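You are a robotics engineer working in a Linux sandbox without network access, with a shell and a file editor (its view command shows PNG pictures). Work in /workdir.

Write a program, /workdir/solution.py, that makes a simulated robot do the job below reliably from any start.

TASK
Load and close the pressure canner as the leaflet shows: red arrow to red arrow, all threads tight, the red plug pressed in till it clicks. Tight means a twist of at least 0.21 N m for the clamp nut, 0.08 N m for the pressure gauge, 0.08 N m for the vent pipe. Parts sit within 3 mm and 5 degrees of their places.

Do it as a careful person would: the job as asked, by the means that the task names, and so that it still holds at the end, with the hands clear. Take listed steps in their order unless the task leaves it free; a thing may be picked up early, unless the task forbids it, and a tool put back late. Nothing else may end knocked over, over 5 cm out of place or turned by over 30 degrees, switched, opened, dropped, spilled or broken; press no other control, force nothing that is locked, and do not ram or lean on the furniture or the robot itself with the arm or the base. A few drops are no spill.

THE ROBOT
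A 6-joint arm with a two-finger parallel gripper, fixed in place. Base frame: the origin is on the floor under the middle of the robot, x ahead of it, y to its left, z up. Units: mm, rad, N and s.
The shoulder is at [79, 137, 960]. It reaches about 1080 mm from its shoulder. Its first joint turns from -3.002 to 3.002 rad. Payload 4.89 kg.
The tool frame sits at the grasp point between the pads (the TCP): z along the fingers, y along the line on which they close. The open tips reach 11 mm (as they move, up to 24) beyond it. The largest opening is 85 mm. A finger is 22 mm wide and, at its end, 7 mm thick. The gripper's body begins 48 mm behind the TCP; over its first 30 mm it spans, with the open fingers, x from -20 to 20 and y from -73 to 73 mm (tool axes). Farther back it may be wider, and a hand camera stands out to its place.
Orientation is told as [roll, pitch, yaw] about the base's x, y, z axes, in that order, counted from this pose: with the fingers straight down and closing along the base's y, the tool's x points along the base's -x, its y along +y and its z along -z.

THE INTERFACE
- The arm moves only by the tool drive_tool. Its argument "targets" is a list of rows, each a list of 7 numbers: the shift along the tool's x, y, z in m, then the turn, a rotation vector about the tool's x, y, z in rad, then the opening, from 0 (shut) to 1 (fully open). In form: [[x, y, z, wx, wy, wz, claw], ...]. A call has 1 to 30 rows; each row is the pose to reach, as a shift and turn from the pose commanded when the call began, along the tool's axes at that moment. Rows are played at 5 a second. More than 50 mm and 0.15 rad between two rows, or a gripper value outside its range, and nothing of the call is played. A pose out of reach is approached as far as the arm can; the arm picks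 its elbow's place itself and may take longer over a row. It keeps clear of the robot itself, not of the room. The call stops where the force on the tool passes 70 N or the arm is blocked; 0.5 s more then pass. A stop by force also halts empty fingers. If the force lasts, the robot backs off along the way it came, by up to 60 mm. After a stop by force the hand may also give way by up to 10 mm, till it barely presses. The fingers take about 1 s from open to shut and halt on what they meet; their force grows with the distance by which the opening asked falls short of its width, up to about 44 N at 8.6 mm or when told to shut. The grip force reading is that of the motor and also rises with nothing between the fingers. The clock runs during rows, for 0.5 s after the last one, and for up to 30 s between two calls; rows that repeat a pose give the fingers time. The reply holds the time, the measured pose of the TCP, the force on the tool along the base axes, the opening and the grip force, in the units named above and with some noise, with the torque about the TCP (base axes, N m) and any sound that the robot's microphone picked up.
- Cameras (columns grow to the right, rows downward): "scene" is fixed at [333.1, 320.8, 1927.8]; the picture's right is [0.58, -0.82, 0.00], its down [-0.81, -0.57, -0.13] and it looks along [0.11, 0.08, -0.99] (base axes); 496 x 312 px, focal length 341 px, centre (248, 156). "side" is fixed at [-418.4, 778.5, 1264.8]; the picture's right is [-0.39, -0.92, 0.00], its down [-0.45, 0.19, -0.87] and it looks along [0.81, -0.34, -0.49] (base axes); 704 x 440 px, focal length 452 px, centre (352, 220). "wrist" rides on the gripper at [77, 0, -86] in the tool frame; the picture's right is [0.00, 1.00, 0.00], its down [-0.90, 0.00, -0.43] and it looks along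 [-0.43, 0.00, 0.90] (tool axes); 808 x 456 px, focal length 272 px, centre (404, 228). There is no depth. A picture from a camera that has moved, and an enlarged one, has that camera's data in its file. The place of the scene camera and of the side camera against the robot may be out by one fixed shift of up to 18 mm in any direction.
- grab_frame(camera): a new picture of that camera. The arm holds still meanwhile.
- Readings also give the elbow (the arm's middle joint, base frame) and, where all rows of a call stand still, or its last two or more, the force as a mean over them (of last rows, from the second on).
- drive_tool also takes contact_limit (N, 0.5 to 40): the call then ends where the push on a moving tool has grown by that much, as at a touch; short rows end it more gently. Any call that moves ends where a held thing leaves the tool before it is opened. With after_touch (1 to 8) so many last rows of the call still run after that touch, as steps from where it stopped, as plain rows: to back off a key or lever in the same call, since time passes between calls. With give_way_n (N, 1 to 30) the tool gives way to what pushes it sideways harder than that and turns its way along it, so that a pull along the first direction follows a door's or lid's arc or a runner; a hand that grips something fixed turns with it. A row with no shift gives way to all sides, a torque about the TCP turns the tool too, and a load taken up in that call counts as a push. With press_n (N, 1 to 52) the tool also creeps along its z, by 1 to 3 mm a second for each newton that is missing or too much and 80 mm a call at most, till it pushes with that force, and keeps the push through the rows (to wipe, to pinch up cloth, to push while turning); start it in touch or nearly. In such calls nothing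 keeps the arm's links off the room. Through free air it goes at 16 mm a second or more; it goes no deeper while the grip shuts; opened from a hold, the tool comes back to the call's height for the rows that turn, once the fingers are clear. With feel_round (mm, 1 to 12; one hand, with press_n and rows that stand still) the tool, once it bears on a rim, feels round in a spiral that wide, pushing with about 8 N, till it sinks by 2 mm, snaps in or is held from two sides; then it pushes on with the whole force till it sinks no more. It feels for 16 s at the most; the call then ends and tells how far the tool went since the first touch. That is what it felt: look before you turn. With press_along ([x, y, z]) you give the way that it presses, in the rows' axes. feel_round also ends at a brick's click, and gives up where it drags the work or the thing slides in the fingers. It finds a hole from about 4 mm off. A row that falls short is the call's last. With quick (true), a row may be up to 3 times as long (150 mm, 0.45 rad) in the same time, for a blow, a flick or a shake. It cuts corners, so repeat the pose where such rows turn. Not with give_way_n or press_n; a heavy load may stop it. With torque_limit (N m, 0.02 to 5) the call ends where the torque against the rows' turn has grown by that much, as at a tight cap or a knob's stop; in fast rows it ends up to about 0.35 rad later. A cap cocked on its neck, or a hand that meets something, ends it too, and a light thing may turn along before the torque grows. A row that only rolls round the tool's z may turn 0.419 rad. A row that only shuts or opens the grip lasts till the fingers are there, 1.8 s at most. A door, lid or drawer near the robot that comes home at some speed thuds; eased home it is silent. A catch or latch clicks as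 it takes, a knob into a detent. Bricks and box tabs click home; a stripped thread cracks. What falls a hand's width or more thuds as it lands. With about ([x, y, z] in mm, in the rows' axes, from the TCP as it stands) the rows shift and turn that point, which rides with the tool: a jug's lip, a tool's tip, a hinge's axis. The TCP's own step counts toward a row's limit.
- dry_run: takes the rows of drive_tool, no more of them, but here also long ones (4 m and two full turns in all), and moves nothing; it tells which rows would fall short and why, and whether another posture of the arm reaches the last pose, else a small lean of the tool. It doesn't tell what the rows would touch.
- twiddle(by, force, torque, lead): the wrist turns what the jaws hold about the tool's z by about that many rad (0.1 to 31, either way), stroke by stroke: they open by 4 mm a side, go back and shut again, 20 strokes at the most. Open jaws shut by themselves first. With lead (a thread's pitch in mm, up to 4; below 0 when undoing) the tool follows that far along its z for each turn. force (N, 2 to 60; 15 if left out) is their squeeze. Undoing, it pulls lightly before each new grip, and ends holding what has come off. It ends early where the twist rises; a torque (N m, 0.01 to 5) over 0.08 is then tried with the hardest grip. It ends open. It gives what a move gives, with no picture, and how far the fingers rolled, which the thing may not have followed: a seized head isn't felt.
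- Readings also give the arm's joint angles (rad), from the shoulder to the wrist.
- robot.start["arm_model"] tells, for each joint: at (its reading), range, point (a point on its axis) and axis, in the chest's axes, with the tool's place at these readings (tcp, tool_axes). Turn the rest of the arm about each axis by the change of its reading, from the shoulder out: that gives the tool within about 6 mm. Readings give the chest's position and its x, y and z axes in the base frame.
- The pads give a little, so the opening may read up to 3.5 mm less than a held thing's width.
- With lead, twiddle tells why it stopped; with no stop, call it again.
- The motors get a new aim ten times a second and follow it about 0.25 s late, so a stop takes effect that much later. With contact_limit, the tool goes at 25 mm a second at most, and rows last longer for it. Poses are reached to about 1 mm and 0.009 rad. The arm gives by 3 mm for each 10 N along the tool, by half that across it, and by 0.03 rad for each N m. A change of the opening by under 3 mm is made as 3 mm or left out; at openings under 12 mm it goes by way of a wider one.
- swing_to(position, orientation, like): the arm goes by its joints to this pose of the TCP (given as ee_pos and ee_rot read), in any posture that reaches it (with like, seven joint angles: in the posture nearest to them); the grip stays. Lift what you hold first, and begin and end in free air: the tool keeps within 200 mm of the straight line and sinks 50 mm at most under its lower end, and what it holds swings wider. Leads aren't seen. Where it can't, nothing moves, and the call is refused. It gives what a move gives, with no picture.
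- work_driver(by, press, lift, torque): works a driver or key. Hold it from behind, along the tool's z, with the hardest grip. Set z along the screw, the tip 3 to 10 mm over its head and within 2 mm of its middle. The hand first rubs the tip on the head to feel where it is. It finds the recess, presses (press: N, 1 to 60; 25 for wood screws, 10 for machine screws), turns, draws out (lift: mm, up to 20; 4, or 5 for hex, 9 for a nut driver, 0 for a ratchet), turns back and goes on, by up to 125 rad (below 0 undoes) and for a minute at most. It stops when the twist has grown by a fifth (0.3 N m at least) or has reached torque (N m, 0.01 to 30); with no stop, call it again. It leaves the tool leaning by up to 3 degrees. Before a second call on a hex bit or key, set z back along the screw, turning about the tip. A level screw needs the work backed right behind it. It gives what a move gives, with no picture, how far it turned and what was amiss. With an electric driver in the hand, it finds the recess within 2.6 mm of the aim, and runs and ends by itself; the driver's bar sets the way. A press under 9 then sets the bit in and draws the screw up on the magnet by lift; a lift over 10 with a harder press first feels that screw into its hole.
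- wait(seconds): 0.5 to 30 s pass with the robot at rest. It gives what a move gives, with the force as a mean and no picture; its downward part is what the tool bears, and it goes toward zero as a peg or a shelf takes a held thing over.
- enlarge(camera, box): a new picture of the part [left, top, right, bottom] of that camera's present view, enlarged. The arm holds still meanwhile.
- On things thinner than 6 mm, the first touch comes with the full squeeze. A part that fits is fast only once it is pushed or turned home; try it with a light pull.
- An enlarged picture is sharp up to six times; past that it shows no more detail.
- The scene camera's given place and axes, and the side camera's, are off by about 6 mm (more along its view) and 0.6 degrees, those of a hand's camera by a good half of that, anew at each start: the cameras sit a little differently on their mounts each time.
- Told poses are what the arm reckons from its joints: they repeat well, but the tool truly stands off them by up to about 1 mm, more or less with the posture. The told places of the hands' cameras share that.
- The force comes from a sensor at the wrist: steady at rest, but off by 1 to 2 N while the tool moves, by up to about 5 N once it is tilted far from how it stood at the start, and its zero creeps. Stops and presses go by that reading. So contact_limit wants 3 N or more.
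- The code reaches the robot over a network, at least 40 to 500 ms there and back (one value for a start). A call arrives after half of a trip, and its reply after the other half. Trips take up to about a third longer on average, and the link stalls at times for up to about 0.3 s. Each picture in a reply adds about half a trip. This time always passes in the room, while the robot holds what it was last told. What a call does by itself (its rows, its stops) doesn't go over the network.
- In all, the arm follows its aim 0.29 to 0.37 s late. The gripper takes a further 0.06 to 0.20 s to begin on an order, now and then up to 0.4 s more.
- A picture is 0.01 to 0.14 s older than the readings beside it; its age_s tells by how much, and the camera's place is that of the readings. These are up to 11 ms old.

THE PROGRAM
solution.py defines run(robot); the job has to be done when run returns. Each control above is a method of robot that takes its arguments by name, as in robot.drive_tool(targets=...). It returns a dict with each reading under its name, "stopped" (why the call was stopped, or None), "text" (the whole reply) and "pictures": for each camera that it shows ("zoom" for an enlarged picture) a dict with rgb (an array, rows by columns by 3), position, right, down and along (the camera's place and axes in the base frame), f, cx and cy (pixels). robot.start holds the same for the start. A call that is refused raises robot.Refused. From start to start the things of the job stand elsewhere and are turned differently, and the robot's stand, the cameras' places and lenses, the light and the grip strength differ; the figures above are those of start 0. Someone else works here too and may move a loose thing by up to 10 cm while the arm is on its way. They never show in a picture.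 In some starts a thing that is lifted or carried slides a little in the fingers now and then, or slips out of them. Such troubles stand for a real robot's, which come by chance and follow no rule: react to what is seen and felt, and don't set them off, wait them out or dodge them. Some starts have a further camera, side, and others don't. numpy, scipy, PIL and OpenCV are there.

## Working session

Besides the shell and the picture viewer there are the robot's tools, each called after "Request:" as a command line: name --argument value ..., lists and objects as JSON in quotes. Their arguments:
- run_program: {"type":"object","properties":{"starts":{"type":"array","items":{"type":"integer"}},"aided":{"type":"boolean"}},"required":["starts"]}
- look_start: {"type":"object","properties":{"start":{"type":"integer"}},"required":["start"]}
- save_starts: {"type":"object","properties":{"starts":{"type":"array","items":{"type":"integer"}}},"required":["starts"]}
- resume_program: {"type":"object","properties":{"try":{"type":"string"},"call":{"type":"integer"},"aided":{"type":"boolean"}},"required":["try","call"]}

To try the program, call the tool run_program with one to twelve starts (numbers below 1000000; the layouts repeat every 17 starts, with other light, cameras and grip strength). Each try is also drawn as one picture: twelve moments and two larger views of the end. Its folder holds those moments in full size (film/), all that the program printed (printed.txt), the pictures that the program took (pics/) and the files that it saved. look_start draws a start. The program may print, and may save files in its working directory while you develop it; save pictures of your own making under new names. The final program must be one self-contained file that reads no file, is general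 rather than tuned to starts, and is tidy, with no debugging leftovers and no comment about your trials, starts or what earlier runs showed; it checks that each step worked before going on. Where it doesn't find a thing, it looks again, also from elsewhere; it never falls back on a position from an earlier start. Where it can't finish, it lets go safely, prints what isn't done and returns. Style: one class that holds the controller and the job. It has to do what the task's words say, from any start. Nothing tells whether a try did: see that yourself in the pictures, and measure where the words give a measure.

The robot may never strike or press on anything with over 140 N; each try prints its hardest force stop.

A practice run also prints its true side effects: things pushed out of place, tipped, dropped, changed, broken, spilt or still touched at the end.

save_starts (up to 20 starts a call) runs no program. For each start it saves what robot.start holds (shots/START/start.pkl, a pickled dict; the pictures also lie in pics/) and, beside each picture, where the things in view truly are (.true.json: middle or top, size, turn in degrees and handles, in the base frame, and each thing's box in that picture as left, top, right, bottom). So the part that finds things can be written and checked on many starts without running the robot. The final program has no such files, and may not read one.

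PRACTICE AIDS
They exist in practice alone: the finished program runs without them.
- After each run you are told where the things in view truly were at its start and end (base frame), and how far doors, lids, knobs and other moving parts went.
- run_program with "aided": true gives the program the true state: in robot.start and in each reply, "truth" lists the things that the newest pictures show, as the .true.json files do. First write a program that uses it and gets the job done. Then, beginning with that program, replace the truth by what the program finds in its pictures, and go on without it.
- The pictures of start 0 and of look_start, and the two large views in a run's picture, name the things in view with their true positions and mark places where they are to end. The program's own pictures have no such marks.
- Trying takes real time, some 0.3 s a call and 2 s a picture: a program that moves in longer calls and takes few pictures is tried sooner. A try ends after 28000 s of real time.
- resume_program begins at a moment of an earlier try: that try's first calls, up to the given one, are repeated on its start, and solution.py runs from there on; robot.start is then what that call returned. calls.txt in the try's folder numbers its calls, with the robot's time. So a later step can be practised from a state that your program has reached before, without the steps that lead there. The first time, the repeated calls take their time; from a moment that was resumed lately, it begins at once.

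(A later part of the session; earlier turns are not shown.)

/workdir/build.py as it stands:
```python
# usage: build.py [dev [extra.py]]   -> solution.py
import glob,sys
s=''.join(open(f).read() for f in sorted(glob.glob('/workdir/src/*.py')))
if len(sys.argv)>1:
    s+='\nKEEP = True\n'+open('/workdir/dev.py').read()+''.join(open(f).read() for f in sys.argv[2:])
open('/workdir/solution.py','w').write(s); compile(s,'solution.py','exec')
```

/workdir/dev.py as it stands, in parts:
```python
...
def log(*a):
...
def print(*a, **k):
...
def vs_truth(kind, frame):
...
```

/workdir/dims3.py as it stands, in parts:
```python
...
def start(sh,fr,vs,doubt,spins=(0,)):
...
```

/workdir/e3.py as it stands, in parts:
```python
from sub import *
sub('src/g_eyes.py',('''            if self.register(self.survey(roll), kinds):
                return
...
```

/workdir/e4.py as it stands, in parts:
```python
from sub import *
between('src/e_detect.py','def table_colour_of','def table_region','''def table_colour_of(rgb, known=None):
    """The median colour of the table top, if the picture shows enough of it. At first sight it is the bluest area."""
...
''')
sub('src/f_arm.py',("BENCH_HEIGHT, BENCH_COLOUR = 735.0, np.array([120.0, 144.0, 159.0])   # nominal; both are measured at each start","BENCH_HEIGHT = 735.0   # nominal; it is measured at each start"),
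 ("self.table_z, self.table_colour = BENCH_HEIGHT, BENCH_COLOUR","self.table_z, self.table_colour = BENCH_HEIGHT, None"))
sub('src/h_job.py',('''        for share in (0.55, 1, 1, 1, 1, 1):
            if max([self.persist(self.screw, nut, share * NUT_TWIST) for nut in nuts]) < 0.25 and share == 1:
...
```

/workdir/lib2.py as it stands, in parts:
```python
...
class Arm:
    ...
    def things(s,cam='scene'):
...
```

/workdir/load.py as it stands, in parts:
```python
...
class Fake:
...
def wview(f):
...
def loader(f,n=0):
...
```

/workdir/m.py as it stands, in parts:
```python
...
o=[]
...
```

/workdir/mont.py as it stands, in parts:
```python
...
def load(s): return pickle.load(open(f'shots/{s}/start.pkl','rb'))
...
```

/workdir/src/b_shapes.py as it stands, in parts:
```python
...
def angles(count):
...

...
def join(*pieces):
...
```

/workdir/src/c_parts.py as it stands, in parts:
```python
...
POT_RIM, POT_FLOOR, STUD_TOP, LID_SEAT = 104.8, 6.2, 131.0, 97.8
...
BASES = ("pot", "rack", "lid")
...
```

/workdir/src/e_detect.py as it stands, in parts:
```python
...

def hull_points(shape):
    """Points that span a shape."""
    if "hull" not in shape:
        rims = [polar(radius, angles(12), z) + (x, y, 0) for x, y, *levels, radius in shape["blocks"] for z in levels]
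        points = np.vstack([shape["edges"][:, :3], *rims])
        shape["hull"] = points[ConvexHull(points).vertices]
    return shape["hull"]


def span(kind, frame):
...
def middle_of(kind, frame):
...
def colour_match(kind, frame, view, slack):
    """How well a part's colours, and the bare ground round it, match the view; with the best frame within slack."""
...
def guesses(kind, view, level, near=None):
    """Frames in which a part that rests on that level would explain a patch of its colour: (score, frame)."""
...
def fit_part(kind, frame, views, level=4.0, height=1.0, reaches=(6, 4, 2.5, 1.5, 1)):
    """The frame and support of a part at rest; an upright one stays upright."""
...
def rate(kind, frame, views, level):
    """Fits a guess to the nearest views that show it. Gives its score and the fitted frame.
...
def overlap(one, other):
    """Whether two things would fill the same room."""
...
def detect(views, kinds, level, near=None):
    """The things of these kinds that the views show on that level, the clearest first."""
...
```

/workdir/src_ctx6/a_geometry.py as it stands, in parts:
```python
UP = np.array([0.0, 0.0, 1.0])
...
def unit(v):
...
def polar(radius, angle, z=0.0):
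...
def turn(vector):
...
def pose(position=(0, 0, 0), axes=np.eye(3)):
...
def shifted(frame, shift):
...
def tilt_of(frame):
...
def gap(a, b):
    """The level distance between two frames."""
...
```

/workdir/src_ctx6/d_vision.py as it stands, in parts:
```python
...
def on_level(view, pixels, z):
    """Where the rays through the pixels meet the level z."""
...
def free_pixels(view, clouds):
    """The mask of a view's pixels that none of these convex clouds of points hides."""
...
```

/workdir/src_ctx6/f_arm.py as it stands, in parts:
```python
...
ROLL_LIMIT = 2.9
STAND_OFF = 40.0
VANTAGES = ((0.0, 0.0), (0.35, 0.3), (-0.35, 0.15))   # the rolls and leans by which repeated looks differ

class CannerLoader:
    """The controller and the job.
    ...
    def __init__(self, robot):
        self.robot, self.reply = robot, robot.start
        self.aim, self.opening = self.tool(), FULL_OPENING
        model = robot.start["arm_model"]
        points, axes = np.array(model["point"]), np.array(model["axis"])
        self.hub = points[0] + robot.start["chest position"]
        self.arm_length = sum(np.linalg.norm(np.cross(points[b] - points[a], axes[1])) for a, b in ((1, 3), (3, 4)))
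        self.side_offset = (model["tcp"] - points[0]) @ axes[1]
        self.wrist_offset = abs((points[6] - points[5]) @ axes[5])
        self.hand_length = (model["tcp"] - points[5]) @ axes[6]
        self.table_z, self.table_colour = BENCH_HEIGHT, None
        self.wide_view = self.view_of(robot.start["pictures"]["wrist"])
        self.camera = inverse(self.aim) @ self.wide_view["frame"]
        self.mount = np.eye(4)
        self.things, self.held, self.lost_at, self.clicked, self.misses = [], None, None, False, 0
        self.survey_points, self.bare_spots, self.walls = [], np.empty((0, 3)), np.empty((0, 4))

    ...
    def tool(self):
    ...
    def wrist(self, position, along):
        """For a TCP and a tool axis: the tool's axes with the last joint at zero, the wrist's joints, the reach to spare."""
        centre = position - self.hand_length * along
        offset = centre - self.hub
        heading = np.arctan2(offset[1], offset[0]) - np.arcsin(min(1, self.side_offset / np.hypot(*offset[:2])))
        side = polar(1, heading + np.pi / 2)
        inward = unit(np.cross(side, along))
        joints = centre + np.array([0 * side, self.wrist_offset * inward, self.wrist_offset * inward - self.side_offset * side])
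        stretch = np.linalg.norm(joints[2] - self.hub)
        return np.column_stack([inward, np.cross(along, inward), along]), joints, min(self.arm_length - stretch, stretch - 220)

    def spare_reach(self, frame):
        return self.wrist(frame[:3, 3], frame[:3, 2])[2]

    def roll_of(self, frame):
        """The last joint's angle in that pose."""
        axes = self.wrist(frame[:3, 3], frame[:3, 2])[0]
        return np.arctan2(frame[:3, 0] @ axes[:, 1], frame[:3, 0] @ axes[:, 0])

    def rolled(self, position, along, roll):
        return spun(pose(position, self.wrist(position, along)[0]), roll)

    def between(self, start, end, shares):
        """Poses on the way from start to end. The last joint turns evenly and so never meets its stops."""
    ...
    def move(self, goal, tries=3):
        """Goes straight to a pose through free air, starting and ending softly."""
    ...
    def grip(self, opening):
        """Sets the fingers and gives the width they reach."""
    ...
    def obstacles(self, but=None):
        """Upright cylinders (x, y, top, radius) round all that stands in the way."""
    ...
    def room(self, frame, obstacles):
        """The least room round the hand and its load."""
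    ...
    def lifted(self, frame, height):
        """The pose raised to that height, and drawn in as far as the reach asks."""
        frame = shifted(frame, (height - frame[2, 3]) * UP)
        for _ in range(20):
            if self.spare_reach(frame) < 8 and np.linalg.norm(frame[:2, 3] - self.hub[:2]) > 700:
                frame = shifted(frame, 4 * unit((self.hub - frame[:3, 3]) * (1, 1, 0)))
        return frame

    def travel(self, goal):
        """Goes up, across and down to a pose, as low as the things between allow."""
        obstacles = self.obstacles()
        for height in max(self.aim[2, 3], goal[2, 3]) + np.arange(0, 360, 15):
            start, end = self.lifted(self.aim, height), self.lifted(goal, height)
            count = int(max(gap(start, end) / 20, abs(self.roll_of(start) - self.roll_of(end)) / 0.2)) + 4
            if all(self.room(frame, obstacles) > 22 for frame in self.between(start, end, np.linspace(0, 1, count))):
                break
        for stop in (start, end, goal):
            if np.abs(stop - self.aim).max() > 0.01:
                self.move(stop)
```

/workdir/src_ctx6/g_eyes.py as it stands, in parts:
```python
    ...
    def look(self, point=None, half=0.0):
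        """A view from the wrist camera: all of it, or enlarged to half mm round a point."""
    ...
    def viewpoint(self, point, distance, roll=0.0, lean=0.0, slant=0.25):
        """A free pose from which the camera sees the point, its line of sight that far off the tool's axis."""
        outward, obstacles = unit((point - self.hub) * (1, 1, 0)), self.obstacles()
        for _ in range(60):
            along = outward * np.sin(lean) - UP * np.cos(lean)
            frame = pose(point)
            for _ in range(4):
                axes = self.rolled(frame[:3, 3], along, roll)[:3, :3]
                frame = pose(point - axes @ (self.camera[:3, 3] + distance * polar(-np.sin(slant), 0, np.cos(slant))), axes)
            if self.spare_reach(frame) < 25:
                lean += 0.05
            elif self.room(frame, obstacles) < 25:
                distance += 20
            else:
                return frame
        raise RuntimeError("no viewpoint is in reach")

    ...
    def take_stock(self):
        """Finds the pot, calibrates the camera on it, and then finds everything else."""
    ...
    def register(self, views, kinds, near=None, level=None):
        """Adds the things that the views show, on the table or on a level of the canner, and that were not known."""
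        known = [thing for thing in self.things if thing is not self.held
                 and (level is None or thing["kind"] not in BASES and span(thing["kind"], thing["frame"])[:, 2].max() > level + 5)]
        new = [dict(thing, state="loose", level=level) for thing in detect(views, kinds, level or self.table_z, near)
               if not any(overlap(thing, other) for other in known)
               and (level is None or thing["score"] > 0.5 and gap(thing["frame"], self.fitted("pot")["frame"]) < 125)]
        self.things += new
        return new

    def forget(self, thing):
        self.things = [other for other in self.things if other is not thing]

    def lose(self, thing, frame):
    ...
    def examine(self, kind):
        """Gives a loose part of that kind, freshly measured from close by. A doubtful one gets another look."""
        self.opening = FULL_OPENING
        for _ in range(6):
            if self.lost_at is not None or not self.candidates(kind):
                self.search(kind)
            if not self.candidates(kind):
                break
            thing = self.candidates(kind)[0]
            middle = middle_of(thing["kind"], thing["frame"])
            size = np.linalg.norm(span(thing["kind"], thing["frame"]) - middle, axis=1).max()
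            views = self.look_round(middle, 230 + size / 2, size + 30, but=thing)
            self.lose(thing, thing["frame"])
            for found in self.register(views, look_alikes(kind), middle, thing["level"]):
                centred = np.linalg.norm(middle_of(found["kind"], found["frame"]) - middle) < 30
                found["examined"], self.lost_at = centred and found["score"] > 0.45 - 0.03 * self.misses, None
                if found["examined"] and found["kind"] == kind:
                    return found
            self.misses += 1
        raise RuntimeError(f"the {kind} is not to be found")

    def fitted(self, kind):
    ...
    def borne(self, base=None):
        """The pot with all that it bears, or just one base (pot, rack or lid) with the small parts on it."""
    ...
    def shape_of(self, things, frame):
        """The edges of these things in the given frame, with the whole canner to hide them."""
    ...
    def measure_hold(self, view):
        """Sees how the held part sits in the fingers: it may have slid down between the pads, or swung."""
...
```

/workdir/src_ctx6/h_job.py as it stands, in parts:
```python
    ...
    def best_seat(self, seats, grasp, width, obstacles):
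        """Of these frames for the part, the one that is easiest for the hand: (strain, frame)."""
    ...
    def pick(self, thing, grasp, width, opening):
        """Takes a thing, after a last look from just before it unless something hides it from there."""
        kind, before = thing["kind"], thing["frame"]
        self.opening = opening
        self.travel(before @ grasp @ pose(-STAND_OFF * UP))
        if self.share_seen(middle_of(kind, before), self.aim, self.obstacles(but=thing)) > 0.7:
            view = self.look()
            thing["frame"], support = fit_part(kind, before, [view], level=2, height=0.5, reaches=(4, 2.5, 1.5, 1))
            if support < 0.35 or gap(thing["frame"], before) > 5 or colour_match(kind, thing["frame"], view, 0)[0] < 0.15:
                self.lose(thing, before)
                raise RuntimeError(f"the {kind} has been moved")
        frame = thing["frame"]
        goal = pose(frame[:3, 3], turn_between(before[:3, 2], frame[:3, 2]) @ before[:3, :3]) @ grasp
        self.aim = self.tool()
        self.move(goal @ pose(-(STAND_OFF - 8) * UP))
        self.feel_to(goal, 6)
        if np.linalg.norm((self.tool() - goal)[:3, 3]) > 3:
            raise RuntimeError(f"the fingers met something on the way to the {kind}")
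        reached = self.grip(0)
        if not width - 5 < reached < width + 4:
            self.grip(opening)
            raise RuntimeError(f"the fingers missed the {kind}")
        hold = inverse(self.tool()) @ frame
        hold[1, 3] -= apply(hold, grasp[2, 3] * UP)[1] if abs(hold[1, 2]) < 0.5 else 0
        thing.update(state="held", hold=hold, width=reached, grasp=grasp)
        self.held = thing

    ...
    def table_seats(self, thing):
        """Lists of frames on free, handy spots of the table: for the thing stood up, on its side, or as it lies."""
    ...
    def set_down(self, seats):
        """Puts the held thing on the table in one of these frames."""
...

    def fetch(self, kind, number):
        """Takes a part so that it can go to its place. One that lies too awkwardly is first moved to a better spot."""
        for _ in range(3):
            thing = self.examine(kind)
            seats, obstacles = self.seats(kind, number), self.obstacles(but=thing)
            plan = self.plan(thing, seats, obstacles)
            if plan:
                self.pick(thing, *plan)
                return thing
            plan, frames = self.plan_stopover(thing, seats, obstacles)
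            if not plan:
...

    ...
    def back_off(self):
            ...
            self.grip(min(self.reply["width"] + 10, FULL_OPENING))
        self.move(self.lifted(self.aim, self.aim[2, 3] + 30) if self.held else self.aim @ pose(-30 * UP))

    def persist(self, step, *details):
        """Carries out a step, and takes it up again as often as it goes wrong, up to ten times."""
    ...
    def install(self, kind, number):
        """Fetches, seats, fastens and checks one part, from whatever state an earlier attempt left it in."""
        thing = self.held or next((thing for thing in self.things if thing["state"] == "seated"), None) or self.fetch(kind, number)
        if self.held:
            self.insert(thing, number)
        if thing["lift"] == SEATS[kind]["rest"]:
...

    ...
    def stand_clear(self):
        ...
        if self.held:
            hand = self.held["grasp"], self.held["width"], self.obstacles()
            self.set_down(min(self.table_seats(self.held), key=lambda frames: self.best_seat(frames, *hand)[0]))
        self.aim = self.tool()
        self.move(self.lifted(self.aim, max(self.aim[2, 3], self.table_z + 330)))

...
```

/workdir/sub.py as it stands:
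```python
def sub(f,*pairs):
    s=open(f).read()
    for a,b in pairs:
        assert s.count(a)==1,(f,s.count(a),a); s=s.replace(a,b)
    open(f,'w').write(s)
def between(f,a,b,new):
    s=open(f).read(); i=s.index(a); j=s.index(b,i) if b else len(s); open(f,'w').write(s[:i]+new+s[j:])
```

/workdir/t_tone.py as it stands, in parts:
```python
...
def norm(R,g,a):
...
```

```bash
cd /workdir && python - <<'E'
from sub import *
sub('src/f_arm.py',
('''        self.arm_length = sum(np.linalg.norm(np.cross(points[b] - points[a], axes[1])) for a, b in ((1, 3), (3, 4)))
''','''        self.links = [np.linalg.norm(np.cross(points[b] - points[a], axes[1])) for a, b in ((1, 3), (3, 4))]
'''),
('''"""For a TCP and a tool axis: the tool's axes with the last joint at zero, the wrist's joints, the reach to spare."""''',
 '''"""For a TCP and a tool axis: the tool's axes with the last joint at zero, and the wrist's joints."""'''),
('''        stretch = np.linalg.norm(joints[2] - self.hub)
        return np.column_stack([inward, np.cross(along, inward), along]), joints, min(self.arm_length - stretch, stretch - 220)

    def spare_reach(self, frame):
        return self.wrist(frame[:3, 3], frame[:3, 2])[2]
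''','''        return np.column_stack([inward, np.cross(along, inward), along]), joints

    def margins(self, frame):
        """How far the hand could go outward from a pose, and how far inward before the elbow nears the robot's body."""
        offset, (upper, fore) = self.wrist(frame[:3, 3], frame[:3, 2])[1][2] - self.hub, self.links
        stretch = np.linalg.norm(offset)
        bend = np.arccos(np.clip((upper ** 2 + stretch ** 2 - fore ** 2) / (2 * upper * stretch), -1, 1))
        elbow = upper * np.cos(np.arcsin(offset[2] / stretch) + bend)
        return upper + fore - stretch, min(stretch - 220, elbow + ELBOW_BACK)

    def spare_reach(self, frame):
        return min(self.margins(frame))
'''),
('STAND_OFF = 40.0\n','ELBOW_BACK = 60.0   # how far the elbow may lean back over the shoulder\nSTAND_OFF = 40.0\n'),
('''        """The pose raised to that height, and drawn in as far as the reach asks."""
        frame = shifted(frame, (height - frame[2, 3]) * UP)
        for _ in range(20):
            if self.spare_reach(frame) < 8 and np.linalg.norm(frame[:2, 3] - self.hub[:2]) > 700:
                frame = shifted(frame, 4 * unit((self.hub - frame[:3, 3]) * (1, 1, 0)))
        return frame
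''','''        """The pose raised to that height, and drawn in or pushed out as far as the reach asks."""
        frame = shifted(frame, (height - frame[2, 3]) * UP)
        for _ in range(40):
            outward, inward = self.margins(frame)
            if min(outward, inward) > 8:
                break
            frame = shifted(frame, 4 * np.sign(outward - inward) * unit((frame[:3, 3] - self.hub) * (1, 1, 0)))
        return frame
'''),
('''            start, end = self.lifted(self.aim, height), self.lifted(goal, height)
            count = int(max(gap(start, end) / 20, abs(self.roll_of(start) - self.roll_of(end)) / 0.2)) + 4
            if all(self.room(frame, obstacles) > 22 for frame in self.between(start, end, np.linspace(0, 1, count))):
                break
        for stop in (start, end, goal):
''','''            start, end = self.lifted(self.aim, height), self.lifted(goal, height)
            middle = self.between(start, end, [0.5])[0]
            stops = [start, end] if self.spare_reach(middle) > 0 else [start, self.lifted(middle, height), end]
            shares = np.linspace(0, 1, int(max(gap(start, end) / 20, abs(self.roll_of(start) - self.roll_of(end)) / 0.2)) + 4)
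            if all(self.room(frame, obstacles) > 22 for a, b in zip(stops, stops[1:]) for frame in self.between(a, b, shares)):
                break
        for stop in (*stops, goal):
'''))
sub('src/g_eyes.py',
('''            if self.spare_reach(frame) < 25:
                lean += 0.05
''','''            if self.spare_reach(frame) < 25:
                lean += 0.05 if np.argmin(self.margins(frame)) == 0 else -0.05
'''),
('''        known = [thing for thing in self.things if thing is not self.held
                 and (level is None or thing["kind"] not in BASES and span(thing["kind"], thing["frame"])[:, 2].max() > level + 5)]
        new = [dict(thing, state="loose", level=level) for thing in detect(views, kinds, level or self.table_z, near)
               if not any(overlap(thing, other) for other in known)
               and (level is None or thing["score"] > 0.5 and gap(thing["frame"], self.fitted("pot")["frame"]) < 125)]
        self.things += new
        return new
''','''        known, new = [thing for thing in self.things if thing is not self.held], []
        if level is None:
            clouds = rims(self.shape_of(self.borne(), np.eye(4)))
            views = [dict(view, free=view["free"] * free_pixels(view, clouds)) for view in views]
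        else:
            known = [thing for thing in known
                     if thing["kind"] not in BASES and span(thing["kind"], thing["frame"])[:, 2].max() > level + 5]
        for thing in detect(views, kinds, level or self.table_z, near):
            rivals = [other for other in known if overlap(thing, other)]
            plausible = level is None or thing["score"] > 0.5 and gap(thing["frame"], self.fitted("pot")["frame"]) < 125
            if plausible and all(self.ousts(thing, rival, views) for rival in rivals):
                new.append(dict(thing, state="loose", level=level))
                self.forget(*rivals)
        self.things += new
        return new

    def ousts(self, thing, rival, views):
        """Whether a find is so clear that the small loose part known in its place must have been pushed away."""
        if rival["state"] != "loose" or rival["kind"] in (*BASES, "holder") or thing["score"] < 0.35:
            return False
        return rate(rival["kind"], rival["frame"], views, rival["level"] or self.table_z)[0] < 0.5 * thing["score"]
'''),
('''    def forget(self, thing):
        self.things = [other for other in self.things if other is not thing]
''','''    def forget(self, *gone):
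        self.things = [thing for thing in self.things if not any(thing is other for other in gone)]
'''),
('found["score"] > 0.45 - 0.03 * self.misses, None','found["score"] > max(0.3, 0.45 - 0.03 * self.misses), None'))
sub('src/e_detect.py',
('''def hull_points(shape):
    """Points that span a shape."""
    if "hull" not in shape:
        rims = [polar(radius, angles(12), z) + (x, y, 0) for x, y, *levels, radius in shape["blocks"] for z in levels]
        points = np.vstack([shape["edges"][:, :3], *rims])
''','''def rims(shape):
    """For each block of a shape, points round its two ends."""
    return [np.vstack([polar(radius, angles(12), z) + (x, y, 0) for z in levels])
            for x, y, *levels, radius in shape["blocks"]]


def hull_points(shape):
    """Points that span a shape."""
    if "hull" not in shape:
        points = np.vstack([shape["edges"][:, :3], *rims(shape)])
'''))
sub('src/h_job.py',
('''        self.move(self.lifted(self.aim, self.aim[2, 3] + 30) if self.held else self.aim @ pose(-30 * UP))
''','''        goal = shifted(self.aim, 30 * UP) if self.held else self.aim @ pose(-30 * UP)
        self.move(self.lifted(goal, goal[2, 3]))
'''),
('''        thing = self.held or next((thing for thing in self.things if thing["state"] == "seated"), None) or self.fetch(kind, number)
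        if self.held:
''','''        if self.held and self.held["tries"] > 2:
            self.put_aside()
        seated = next((thing for thing in self.things if thing["state"] == "seated"), None)
        thing = self.held or seated or self.fetch(kind, number)
        if self.held:
            thing["tries"] += 1
'''),
('hold=hold, width=reached, grasp=grasp)','hold=hold, width=reached, grasp=grasp, tries=0)'),
('''    def fetch(self, kind, number):''','''    def put_aside(self):
        """Puts the held thing on the table wherever that is easiest."""
        hand = self.held["grasp"], self.held["width"], self.obstacles()
        self.set_down(min(self.table_seats(self.held), key=lambda frames: self.best_seat(frames, *hand)[0]))

    def fetch(self, kind, number):'''),
('''            hand = self.held["grasp"], self.held["width"], self.obstacles()
            self.set_down(min(self.table_seats(self.held), key=lambda frames: self.best_seat(frames, *hand)[0]))
        self.aim = self.tool()''','''            self.put_aside()
        self.aim = self.tool()'''))
E
cat > t_elbow.py <<'E'
from load import *
for run in sorted(glob.glob('runs/01[3-6]_start*')):
    snaps=glob.glob(run+'/s*rack0.pkl')
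    if not snaps: continue
    n=int(run.split('start')[1]); L=CannerLoader(Fake(n)); 
    m=[]
    for f in sorted(glob.glob(run+'/w*.pkl')):
        t=pickle.load(open(f,'rb'))['tool']; o,i=L.margins(t); d=t[:3,3]-L.hub
        m.append((i-60,np.degrees(np.arctan2(d[1],d[0])),int(f.split('/w')[-1][:-4])))
    m.sort(); print(run,L.links and '',[tuple(int(x) for x in r) for r in m[:5]])
E
OMP_NUM_THREADS=1 python t_elbow.py
```

```text
runs/015_start114  [(3, 30, 234), (6, 31, 232), (25, 31, 237), (26, 43, 29), (39, 11, 1148)]
runs/015_start118  [(-108, 49, 29), (-95, 44, 193), (-75, 49, 35), (-64, 50, 161), (-63, 50, 159)]
runs/015_start213  [(39, 38, 88), (40, 51, 90), (41, 51, 8), (42, 38, 763), (43, 38, 6)]
runs/015_start219  [(41, 62, 680), (41, 62, 8), (41, 28, 1105), (42, 28, 1225), (42, 62, 862)]
runs/015_start24  [(41, 27, 6), (42, 56, 8), (65, 32, 3), (102, 25, 69), (109, 28, 71)]
runs/015_start27  [(42, 40, 642), (42, 40, 6), (42, 50, 8), (42, 50, 644), (68, 42, 3)]
runs/016_start105  [(-96, 80, 193), (-77, 82, 196), (-20, 49, 29), (2, 72, 202), (6, 49, 35)]
runs/016_start114  [(3, 30, 183), (5, 31, 181), (26, 43, 29), (26, 31, 186), (39, 39, 636)]
runs/016_start116  [(38, 48, 29), (43, 45, 8), (43, 71, 10), (43, 19, 6), (62, 48, 35)]
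runs/016_start216  [(-98, 29, 71), (-78, 32, 74), (-62, 23, 80), (-61, 24, 77), (2, 30, 198)]
runs/016_start219  [(43, 62, 8), (43, 28, 6), (65, 48, 27), (67, 38, 3), (89, 48, 33)]
runs/016_start8  [(28, 43, 27), (35, 49, 204), (40, 36, 187), (41, 19, 6), (42, 59, 8)]
```

```bash
cd /workdir && cat > t_view.py <<'E'
from load import *
seen=set()
for run in sorted(glob.glob('runs/01[0-7]_start*'))[::-1]:
    snaps=glob.glob(run+'/s*rack0.pkl'); n=int(run.split('start')[1])
    if not snaps or n%17 in seen: continue
    seen.add(n%17); L=loader(sorted(snaps)[0],n); out=[]
    pts=[(middle_of(t['kind'],t['frame']),230+np.linalg.norm(span(t['kind'],t['frame'])-middle_of(t['kind'],t['frame']),axis=1).max()/2,t['kind']) for t in L.things]+[(p,450,'sv') for p in L.survey_points]
    pts+=[(p,340,'lost'+k) for p,_,k in pts if k not in('sv','pot','holder')]
    for p,d,k in pts:
        leans=[]
        for off,lean in VANTAGES:
          for roll in off+np.array([-0.7,0.7,-1.5,1.5,-2.4,2.4] if k!='sv' else [0,1.2,-1.2]):
            try:
                f=L.viewpoint(p,d,roll,lean,slant=0.3); o=unit((p-L.hub)*(1,1,0)); leans.append(np.arctan2(f[:3,2]@o,-f[2,2]))
            except RuntimeError: leans.append(np.nan)
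        if np.isnan(leans).any() or np.nanmin(leans)<-0.2 or np.nanmax(leans)>0.7: out.append('%s r%d %.2f..%.2f nan%d'%(k,np.linalg.norm((p-L.hub)[:2]),np.nanmin(leans),np.nanmax(leans),np.isnan(leans).sum()))
    print(run,n%17,'; '.join(out),flush=True)
E
OMP_NUM_THREADS=1 timeout 550 python t_view.py
```

```text
runs/017_start6 6 
runs/017_start4 4 
runs/017_start3 3 
runs/017_start219 15 
runs/017_start2 2 
runs/017_start1 1 
runs/016_start8 8 
runs/016_start216 12 
runs/016_start116 14 
runs/015_start27 10 
runs/015_start24 7 
runs/015_start213 9 
runs/015_start118 16 
runs/012_start28 11 
runs/012_start22 5 nut r1153 0.85..0.90 nan0; lostnut r1153 0.60..0.70 nan0
runs/010_start13 13 
runs/010_start0 0 
```

```bash
cd /workdir && export OMP_NUM_THREADS=1 OPENBLAS_NUM_THREADS=1; (python t_eval.py close 0 > e0.txt 2>&1 &  python t_eval.py close 1 > e1.txt 2>&1; wait); cat e0.txt e1.txt | cut -c1-260
```

```text
010_start0 rack .90; jar .81; jar .84; jar .84; jar .84; lid .89; nut .81; nut .89; nut .88; nut .91; pipe .69; gaug .60; plug 1.00; weig .74
010_start11 rack .90; jar .78; jar .82; jar .84; jar .81; lid .86; nut .80; nut .88; nut .85
010_start9 rack .89; jar .80; jar .81; jar .76; jar .77; lid .88; nut .86; nut .89; nut .86; nut .77; pipe .83; gaug .70; plug .99; weig .77
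012_start22 rack .84; jar .81; jar .78; jar .76; jar .81; lid .89; nut .85; nut .89; nut .90; nut .85; gaug .73; pipe .80; pipe .84; plug 1.00; weig .86
012_start27 rack .85; jar .68; jar .70; jar .72; jar .73; lid .88; nut .81; nut .84; nut .82; nut .85
012_start40 rack .87; jar .72; jar .77; jar .71; jar .77; lid .93; weig .91; nut .88; nut .91; nut .91; nut .88; gaug .65; pipe .86; plug .99
015_start118 rack .55; jar .71; jar .77; jar .78; gaug .67; jar .70; lid .84; nut .90; nut .92; nut .88; weig .82; nut .84; pipe .85; plug 1.00
015_start219 rack .86; jar .73; jar .77; jar .78; jar .75; lid .86; nut .84; nut .86; nut .85; weig .82; nut .89; gaug .51
015_start27 rack .85; jar .68; jar .66; jar .71; jar .72; lid .87; nut .81; nut .84; nut .82; nut .82; gaug .52; FALSE gauge .25; @577,580; pipe .84; pipe .77; plug .93; weig .87
016_start114 rack .85; jar .69; jar .72; jar .78; jar .69; lid .86; nut .78; nut .81; nut .86; nut .80; pipe .78; pipe .88; gaug .64; plug 1.00; weig .89
016_start216 rack .72; jar .80; jar .81; jar .80; jar .82; jar .82; lid .92; nut .89; nut .94; nut .96; nut .95; pipe .91; pipe .92; gaug .64; plug 1.00; weig .89
016_start8 rack .81; rack .86; jar .68; jar .73; jar .73; jar .71; lid .89; nut .81; nut .84; nut .86; nut .88; pipe .87; gaug .66; plug .98; weig .85
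017_start2 rack .91; jar .85; jar .86; jar .87; jar .87; jar .38; @184,187; gaug .72
017_start3 rack .88; rack .85; jar .74; jar .80; jar .77; jar .44; @154,157; jar .82; lid .89; nut .92; nut .93; nut .92; nut .95; NUT MISSED; @500,502; weig .82
017_start6 rack .89; jar .75
010_start10 rack .88; jar .82; jar .81; jar .80; jar .82; lid .90; nut .96; nut .91; nut .93; nut .93; pipe .91
010_start13 rack .90; jar .85; jar .81; jar .85; jar .81; lid .89; nut .92; nut .85; nut .91; nut .88; pipe .69; gaug .68; plug .98; weig .79
012_start20 rack .87; jar .75; jar .78; jar .80; jar .79; lid .92; nut .91; nut .91; nut .95; nut .95; pipe .94; gaug .72; plug 1.00; weig .85
012_start24 rack .80; jar .68; jar .71; jar .73; jar .76
012_start28 rack .89; jar .78; jar .82; jar .82; jar .82; lid .88; nut .86; nut .89; nut .89; nut .89; pipe .81; pipe .83; gaug .55; gaug .71; plug 1.00; weig .79
015_start114 rack .84; jar .71; jar .78; jar .71; gaug .68; jar .69; lid .86; nut .80; weig .85; nut .83; nut .87; nut .80; pipe .77
015_start213 rack .89; jar .83; jar .78; jar .81; jar .83; jar .81; lid .91; nut .91; nut .91; nut .92; nut .94; pipe .90; pipe .88; gaug .80; gaug .69; gaug .54; plug 1.00; weig .83
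015_start24 rack .79; jar .71; jar .73; jar .72; jar .74; jar .79; lid .90; nut .87; nut .92; nut .95; nut .89; gaug .73; pipe .83; pipe .84; plug 1.00; weig .87
016_start105 rack .90; jar .78; jar .84; jar .85; jar .84; lid .91; nut .84; nut .95; nut .87; nut .94; nut .92; pipe .86; gaug .68; plug 1.00; weig .79
016_start116 rack .70; rack .69; jar .72; jar .74; jar .74; jar .72; lid .88; nut .83; nut .86; nut .87; nut .87; gaug .62; pipe .69; plug 1.00; weig .79
016_start219 rack .86; jar .73; jar .76; jar .76; jar .74; lid .87; nut .84; nut .86; nut .85; nut .84; gaug .51; pipe .88; pipe .74; pipe .85
017_start1 rack .86; jar .71; jar .77; jar .74; jar .76; jar .70; lid .86; lid .78; nut .72; nut .90; nut .82; nut .89; nut(TILT) .40; @433,436; nut .67; weig .81
017_start219 rack .86; jar .73; jar .74; jar .75; jar .75; lid .87; nut .85; nut .97; nut .85; nut .78; nut .91
017_start4 rack .88; jar .79; jar .78; jar .83; jar .81; gaug .60
```

```bash
cd /workdir && export OMP_NUM_THREADS=1; python t_one.py 017_start3:nut:500,502 017_start1:nut:433,436 017_start2:jar:184,187 | cut -c1-400
```

```text
017_start3:nut:500,502 [] [([461.0, 593.0, 858.0], 0), ([355.0, 462.0, 858.0], 0), ([592.0, 487.0, 858.0], 0), ([406.0, 288.0, 20.0], 90)]
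017_start1:nut:433,436 [('nut', 0.4, array([-31., 919., 737.]), 0)] [([-31.0, 917.0, 743.0], 180), ([634.0, 623.0, 858.0], 0), ([400.0, 582.0, 858.0], 0), ([340.0, 613.0, 13.0], 180)]
017_start2:jar:184,187 [('jar', 0.38, array([750.,  66., 759.]), 90)] [([409.0, 409.0, 762.0], 90), ([534.0, 585.0, 781.0], 0), ([483.0, 535.0, 781.0], 0), ([750.0, 66.0, 762.0], 90)]
```

View /workdir/v/m.png

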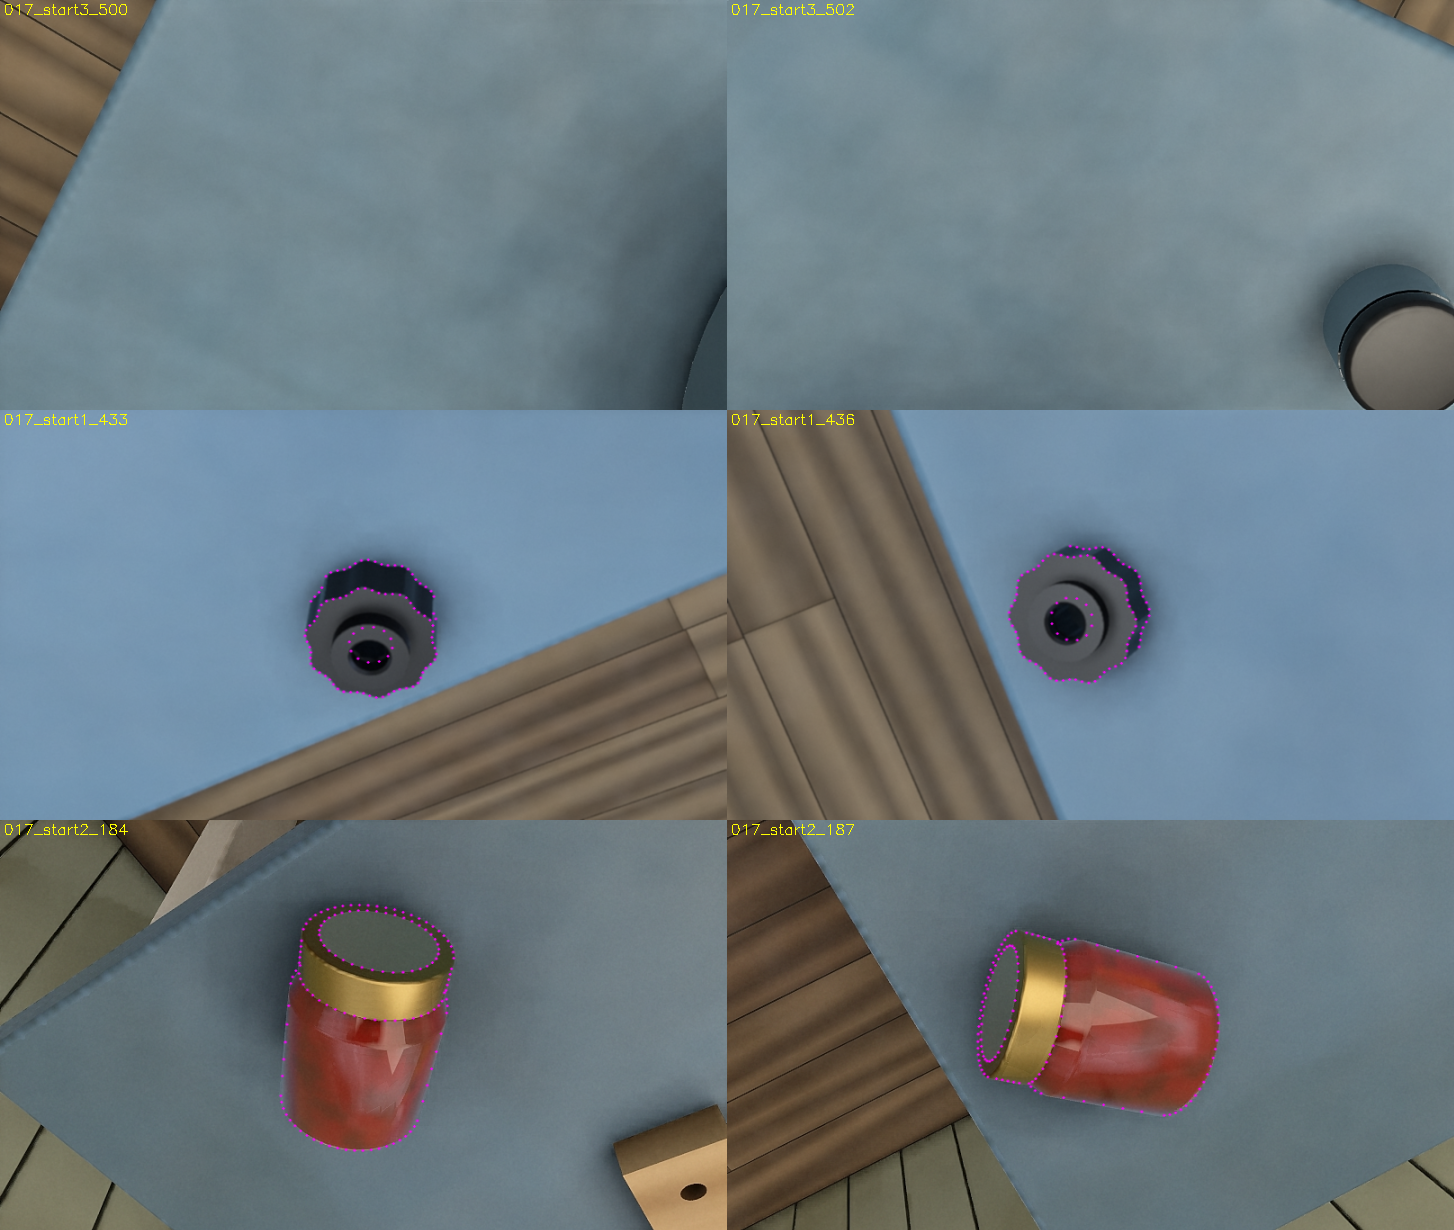

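```bash
cd /workdir && export OMP_NUM_THREADS=1; cat > t_x.py <<'E'
from load import *
vs=[wview(f'runs/017_start1/w{n}.pkl') for n in (433,436)]
c=on_level(vs[-1],np.array(vs[-1]['rgb'].shape[1::-1])/2,750); tz=vs[0]['tz']; print(tz)
ranked=sorted((g for v in vs for g in guesses('nut',v,tz,c)),key=lambda g:-g[0])
for s,f in ranked[:40]:
    r,g=rate('nut',f,vs,tz); print('%.2f'%s,f[:3,3],round(np.degrees(tilt_of(f))),'-> %.2f'%r,g[:3,3],'%.2f'%fit_part('nut',f,vs,height=1.5)[1],[round(float(colour_match('nut',g,v,0)[0]),2) for v in vs])
E
python t_x.py
```

```text
733.2864827842774
1.00 [-33.79 906.45 748.08] 90 -> 0.18 [-33.31 906.   747.75] 0.30 [0.56, 0.9]
1.00 [-33.79 906.45 748.08] 90 -> 0.18 [-33.31 906.   747.75] 0.30 [0.56, 0.9]
1.00 [-20.03 927.82 748.08] 90 -> 0.13 [-21.17 928.49 749.02] 0.23 [0.35, 0.96]
1.00 [-23.69 926.73 748.08] 90 -> 0.16 [-26.62 927.62 745.55] 0.25 [0.65, 1.0]
1.00 [-20.03 927.82 748.08] 90 -> 0.13 [-21.17 928.49 749.02] 0.23 [0.35, 0.96]
1.00 [-23.69 926.73 748.08] 90 -> 0.16 [-26.62 927.62 745.55] 0.25 [0.65, 1.0]
1.00 [-34.63 908.78 748.08] 90 -> 0.13 [-36.94 909.79 747.6 ] 0.20 [0.63, 0.96]
1.00 [-34.63 908.78 748.08] 90 -> 0.13 [-36.94 909.79 747.6 ] 0.20 [0.63, 0.96]
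0.99 [-36.1  918.06 750.29] 180 -> 0.12 [-37.18 918.65 750.32] 0.23 [0.55, 0.73]
0.99 [-36.1  918.06 750.29] 180 -> 0.12 [-37.18 918.65 750.32] 0.23 [0.55, 0.73]
0.98 [-34.77 919.41 748.08] 90 -> 0.19 [-34.55 920.36 747.18] 0.28 [0.92, 0.64]
0.98 [-34.77 919.41 748.08] 90 -> 0.19 [-34.55 920.36 747.18] 0.28 [0.92, 0.64]
0.98 [-32.83 920.59 748.08] 90 -> 0.18 [-31.37 921.73 748.18] 0.27 [0.95, 0.61]
0.98 [-32.83 920.59 748.08] 90 -> 0.18 [-31.37 921.73 748.18] 0.27 [0.95, 0.61]
0.97 [-31.24 918.3  750.29] 180 -> 0.69 [-31.26 918.67 750.38] 0.86 [0.9, 0.98]
0.97 [-31.24 918.3  750.29] 180 -> 0.69 [-31.26 918.67 750.38] 0.86 [0.9, 0.98]
0.96 [-31.97 917.35 733.29] 0 -> 0.40 [-31.24 918.64 728.46] 0.87 [0.89, 0.96]
0.96 [-31.97 917.35 733.29] 0 -> 0.40 [-31.24 918.64 728.46] 0.87 [0.89, 0.96]
0.96 [-37.61 919.49 748.08] 90 -> 0.17 [-38.08 919.57 748.81] 0.25 [0.94, 0.7]
0.96 [-37.61 919.49 748.08] 90 -> 0.17 [-38.08 919.57 748.81] 0.25 [0.94, 0.7]
0.95 [-38.09 914.36 748.08] 90 -> 0.18 [-38.19 915.33 748.18] 0.27 [0.87, 0.63]
0.95 [-38.09 914.36 748.08] 90 -> 0.18 [-38.19 915.33 748.18] 0.27 [0.87, 0.63]
0.90 [-29.06 916.42 733.29] 0 -> 0.40 [-31.24 918.64 728.47] 0.87 [0.89, 0.96]
0.90 [-29.06 916.42 733.29] 0 -> 0.40 [-31.24 918.64 728.47] 0.87 [0.89, 0.96]
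```

```bash
cd /workdir && export OMP_NUM_THREADS=1 OPENBLAS_NUM_THREADS=1; python - <<'E'
from sub import *
between('src/e_detect.py','def detect(','    kept = []\n    for thing in sorted(found','''def distinct(ranked):
    """Of frames in the order of their promise, those worth fitting: a few for each place and each way to lie."""
    kept, lying = [], 0
    for frame in ranked:
        upright = abs(frame[2, 2]) > 0.99
        alike = [old for old in kept if gap(frame, old) < 45 and abs(frame[2, 2] - old[2, 2]) < 0.1]
        fresh = all(gap(frame, old) > (3 if upright else 6) or frame[:3, 2] @ old[:3, 2] < 0.93 for old in alike)
        if fresh and (len(alike) < 6 if upright else len(alike) < 14 and lying < 42):
            kept.append(frame)
            lying += not upright
    return kept


def detect(views, kinds, level, near=None):
    """The things of these kinds that the views show on that level, the clearest first."""
    found = []
    for kind in kinds:
        ranked = sorted((guess for view in views for guess in guesses(kind, view, level, near)), key=lambda g: -g[0])
        for guess in distinct(frame for _, frame in ranked):
            score, frame = rate(kind, guess, views, level)
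            found.append({"kind": kind, "frame": frame, "score": score})
''')
E
cat e0.txt e1.txt > e_old.txt; (python t_eval.py close 0 > e0.txt 2>&1 &  python t_eval.py close 1 > e1.txt 2>&1; wait); cat e0.txt e1.txt > e_new.txt; diff e_old.txt e_new.txt | cut -c1-230
```

```text
1c1
< 010_start0 rack .90; jar .81; jar .84; jar .84; jar .84; lid .89; nut .81; nut .89; nut .88; nut .91; pipe .69; gaug .60; plug 1.00; weig .74
---
> 010_start0 rack .90; jar .81; jar .85; jar .84; jar .84; lid .89; nut .81; nut .89; nut .88; nut .91; pipe .69; gaug .60; plug 1.00; weig .74
6,7c6,7
< 012_start40 rack .87; jar .72; jar .77; jar .71; jar .77; lid .93; weig .91; nut .88; nut .91; nut .91; nut .88; gaug .65; pipe .86; plug .99
< 015_start118 rack .55; jar .71; jar .77; jar .78; gaug .67; jar .70; lid .84; nut .90; nut .92; nut .88; weig .82; nut .84; pipe .85; plug 1.00
---
> 012_start40 rack .87; jar .72; jar .77; jar .71; jar .77; lid .93; weig .91; nut .89; nut .91; nut .91; nut .88; gaug .67; pipe .86; plug .99
> 015_start118 rack .55; jar .71; jar .77; jar .78; gaug .67; jar .70; lid .84; nut .90; nut .92; nut .90; weig .82; nut .84; pipe .85; plug 1.00
9,10c9,10
< 015_start27 rack .85; jar .68; jar .66; jar .71; jar .72; lid .87; nut .81; nut .84; nut .82; nut .82; gaug .52; FALSE gauge .25; @577,580; pipe .84; pipe .77; plug .93; weig .87
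< 016_start114 rack .85; jar .69; jar .72; jar .78; jar .69; lid .86; nut .78; nut .81; nut .86; nut .80; pipe .78; pipe .88; gaug .64; plug 1.00; weig .89
---
> 015_start27 rack .85; jar .69; jar .66; jar .71; jar .72; lid .87; nut .81; nut .85; nut .82; nut .82; gaug .52; FALSE gauge .25; @577,580; pipe .84; pipe .77; plug .93; weig .87
> 016_start114 rack .85; jar .69; jar .72; jar .78; jar .69; lid .86; nut .79; nut .82; nut .86; nut .80; pipe .78; pipe .88; gaug .64; plug 1.00; weig .89
12c12
< 016_start8 rack .81; rack .86; jar .68; jar .73; jar .73; jar .71; lid .89; nut .81; nut .84; nut .86; nut .88; pipe .87; gaug .66; plug .98; weig .85
---
> 016_start8 rack .81; rack .86; jar .68; jar .73; jar .74; jar .71; lid .89; nut .81; nut .84; nut .86; nut .88; pipe .87; gaug .66; plug .98; weig .85
14c14
< 017_start3 rack .88; rack .85; jar .74; jar .80; jar .77; jar .44; @154,157; jar .82; lid .89; nut .92; nut .93; nut .92; nut .95; NUT MISSED; @500,502; weig .82
---
> 017_start3 rack .88; rack .85; jar .74; jar .80; jar .77; jar .44; @154,157; jar .82; lid .89; nut .93; nut .93; nut .92; nut .95; NUT MISSED; @500,502; weig .82
17,18c17,18
< 010_start13 rack .90; jar .85; jar .81; jar .85; jar .81; lid .89; nut .92; nut .85; nut .91; nut .88; pipe .69; gaug .68; plug .98; weig .79
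< 012_start20 rack .87; jar .75; jar .78; jar .80; jar .79; lid .92; nut .91; nut .91; nut .95; nut .95; pipe .94; gaug .72; plug 1.00; weig .85
---
> 010_start13 rack .90; jar .85; jar .81; jar .85; jar .83; lid .89; nut .92; nut .85; nut .91; nut .88; pipe .69; gaug .68; plug .98; weig .79
> 012_start20 rack .87; jar .75; jar .78; jar .81; jar .79; lid .92; nut .91; nut .91; nut .95; nut .95; pipe .94; gaug .72; plug 1.00; weig .85
21c21
< 015_start114 rack .84; jar .71; jar .78; jar .71; gaug .68; jar .69; lid .86; nut .80; weig .85; nut .83; nut .87; nut .80; pipe .77
---
> 015_start114 rack .84; jar .71; jar .78; jar .71; gaug .69; jar .69; lid .86; nut .80; weig .85; nut .84; nut .87; nut .81; pipe .77
26,27c26,27
< 016_start219 rack .86; jar .73; jar .76; jar .76; jar .74; lid .87; nut .84; nut .86; nut .85; nut .84; gaug .51; pipe .88; pipe .74; pipe .85
< 017_start1 rack .86; jar .71; jar .77; jar .74; jar .76; jar .70; lid .86; lid .78; nut .72; nut .90; nut .82; nut .89; nut(TILT) .40; @433,436; nut .67; weig .81
---
> 016_start219 rack .86; jar .73; jar .76; jar .76; jar .75; lid .87; nut .84; nut .86; nut .86; nut .84; gaug .51; pipe .88; pipe .74; pipe .85
> 017_start1 rack .86; jar .71; jar .77; jar .74; jar .76; jar .70; lid .86; lid .78; nut .72; nut .90; nut .82; nut .89; nut .69; nut .67; weig .81
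```

```bash
cd /workdir && export OMP_NUM_THREADS=1 OPENBLAS_NUM_THREADS=1; (python t_eval.py survey 0 > e0.txt 2>&1 &  python t_eval.py survey 1 > e1.txt 2>&1; wait); cat e0.txt e1.txt | cut -c1-250
```

```text
Still running in the background as job /tmp/bash_jobs.1000/5457af23c8eb (pid 4416).
```

```bash
cd /workdir && cat > x_rests.py <<'E'

# practice only: lay parts on their sides and heads, let them fall, and see whether fetch() copes
def lay(L, kind, tilt):
    thing = L.examine(kind); obstacles = L.obstacles(but=thing); axes = turn([0, np.radians(tilt), 0])
    lift = -span(kind, pose(axes=axes))[:, 2].min()
    for frames in L.table_seats(thing):
        frames = [pose((*frames[0][:2, 3], L.table_z + lift), turn(spin * UP) @ axes) for spin in angles(24)]
        plan = L.plan(thing, frames, obstacles)
        if plan:
            L.pick(thing, *plan); L.set_down(frames); L.move(L.lifted(L.aim, L.aim[2, 3] + 40)); L.look()
            return log('LAID', kind, tilt, vs_truth(kind, thing['frame']))
    log('CANNOT LAY', kind, tilt)
def take(L, kind):
    thing = L.held or L.fetch(kind, 0)
    L.move(L.lifted(L.aim, L.aim[2, 3] + 60)); L.measure_hold(L.look())
    log('TAKEN', kind, vs_truth(kind, L.tool() @ thing['hold']), 'misses', L.misses)
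def let_fall(L, kind, rng):
    thing = L.held
    frames = next(L.table_seats(thing))
    goal = L.rolled(frames[0][:3, 3] + rng.uniform(70, 130) * UP, unit(-UP + [*rng.uniform(-0.4, 0.4, 2), 0]), 0)
    L.travel(goal); at = L.tool() @ thing['hold']
    L.held = None; L.grip(85); log('DROP', kind, at[:3, 3], 'tilt %d' % np.degrees(tilt_of(at))); L.lose(thing, at)
def special(L):
    rng = np.random.default_rng(int(abs(sum(L.robot.start['ee_pos'])) * 10))
    L.take_stock()
    L.things.append(dict(kind='lid', state='fitted', frame=L.things[0]['frame'] @ pose(LID_SEAT * UP)))
    L.levels = lambda: []
    for kind in KINDS:
        try:
            log('==== kind', kind)
            for tilt in dict(weight=(90, 180), plug=(90, 180), nut=(90, 180), gauge=(90, 180), pipe=())[kind]:
                L.persist(lay, L, kind, tilt)
            L.persist(take, L, kind)
            L.persist(let_fall, L, kind, rng)
            L.persist(take, L, kind)
            L.persist(L.put_aside)
        except RuntimeError as e:
            print('GAVE UP', kind, e); L.lost_at = None
            if L.held: L.persist(L.put_aside)
_persist = CannerLoader.persist
KINDS = ('weight', 'plug', 'gauge', 'pipe', 'nut')
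E
python build.py dev x_rests.py
```

```text
(no output)
```

```bash
cd /workdir; cat e0.txt e1.txt | python -c "
import sys,re
for l in sys.stdin:
    h,r=l.split('s ',1) if False else (l[:l.index('s ',8)+1],l[l.index('s ',8)+2:])
    it=r.strip().split('; '); bad=[x for x in it if not x.islower() or float(x.split()[-1])<0.45]
    print(h,len(it),'; '.join(bad))"; top -bn1 | head -12
```

```text
010_start0 111s 15 
010_start11 88s 15 nut=>WEIGHT .78; jar .37
010_start9 96s 17 FALSE gauge .24; FALSE pipe .20
012_start22 88s 17 jar .35; FALSE nut .29; FALSE weight .20
012_start27 103s 16 hold .32; jar .37; pipe .34; FALSE weight .20
012_start40 100s 15 
015_start118 157s 16 JAR MISSED; jar .38; pipe .39; FALSE gauge .31
015_start219 138s 16 nut=>WEIGHT .67; jar .38; jar .44; pipe .41; FALSE weight .20
015_start27 163s 16 hold .33; jar .37; PIPE MISSED; FALSE weight .20
016_start114 147s 15 jar .41
016_start216 163s 15 
010_start10 143s 17 hold .39; FALSE weight .21; FALSE gauge .20
010_start13 97s 15 pipe .38
012_start20 84s 16 FALSE gauge .26
012_start24 50s 16 LID MISSED; NUT MISSED; NUT MISSED; NUT MISSED; nut .37; plug(TILT) .84; FALSE gauge .24
012_start28 106s 15 plug(TILT) .62; jar .38; jar .42
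015_start114 108s 15 jar .38
015_start213 153s 18 FALSE gauge .26; FALSE pipe .23; FALSE weight .21
015_start24 124s 15 
016_start105 135s 15 
016_start116 132s 15 pipe .42
016_start219 131s 16 jar .36; pipe .38; FALSE weight .20
017_start1 124s 15 jar .37
top - 03:22:13 up  9:40,  0 users,  load average: 2.16, 2.29, 2.27
Tasks: 87 total, 3 running, 84 sleep, 0 d-sleep, 0 stopped, 0 zombie
%Cpu(s): 97.8 us,  2.2 sy,  0.0 ni,  0.0 id,  0.0 wa,  0.0 hi,  0.0 si,  0.0 st 
MiB Mem :   3984.7 total,   2976.3 free,    812.8 used,    445.0 buff/cache     
MiB Swap:      0.0 total,      0.0 free,      0.0 used.   3172.0 avail Mem 

  PID USER      PR  NI    VIRT    RES    SHR S  %CPU  %MEM     TIME+ COMMAND
 4419 agent     20   0  670076 294992  49668 R  96.4   7.2  23:46.95 python3.13
 4420 agent     20   0  653872 278740  49532 R  96.4   6.8  23:52.40 python3.13
    1 root      10 -10   67236  14180   9996 S   0.0   0.3   3:35.12 process_a+
    2 root      20   0       0      0      0 S   0.0   0.0   0:00.01 kthreadd
    3 root      20   0       0      0      0 S   0.0   0.0   0:00.00 pool_work+
```

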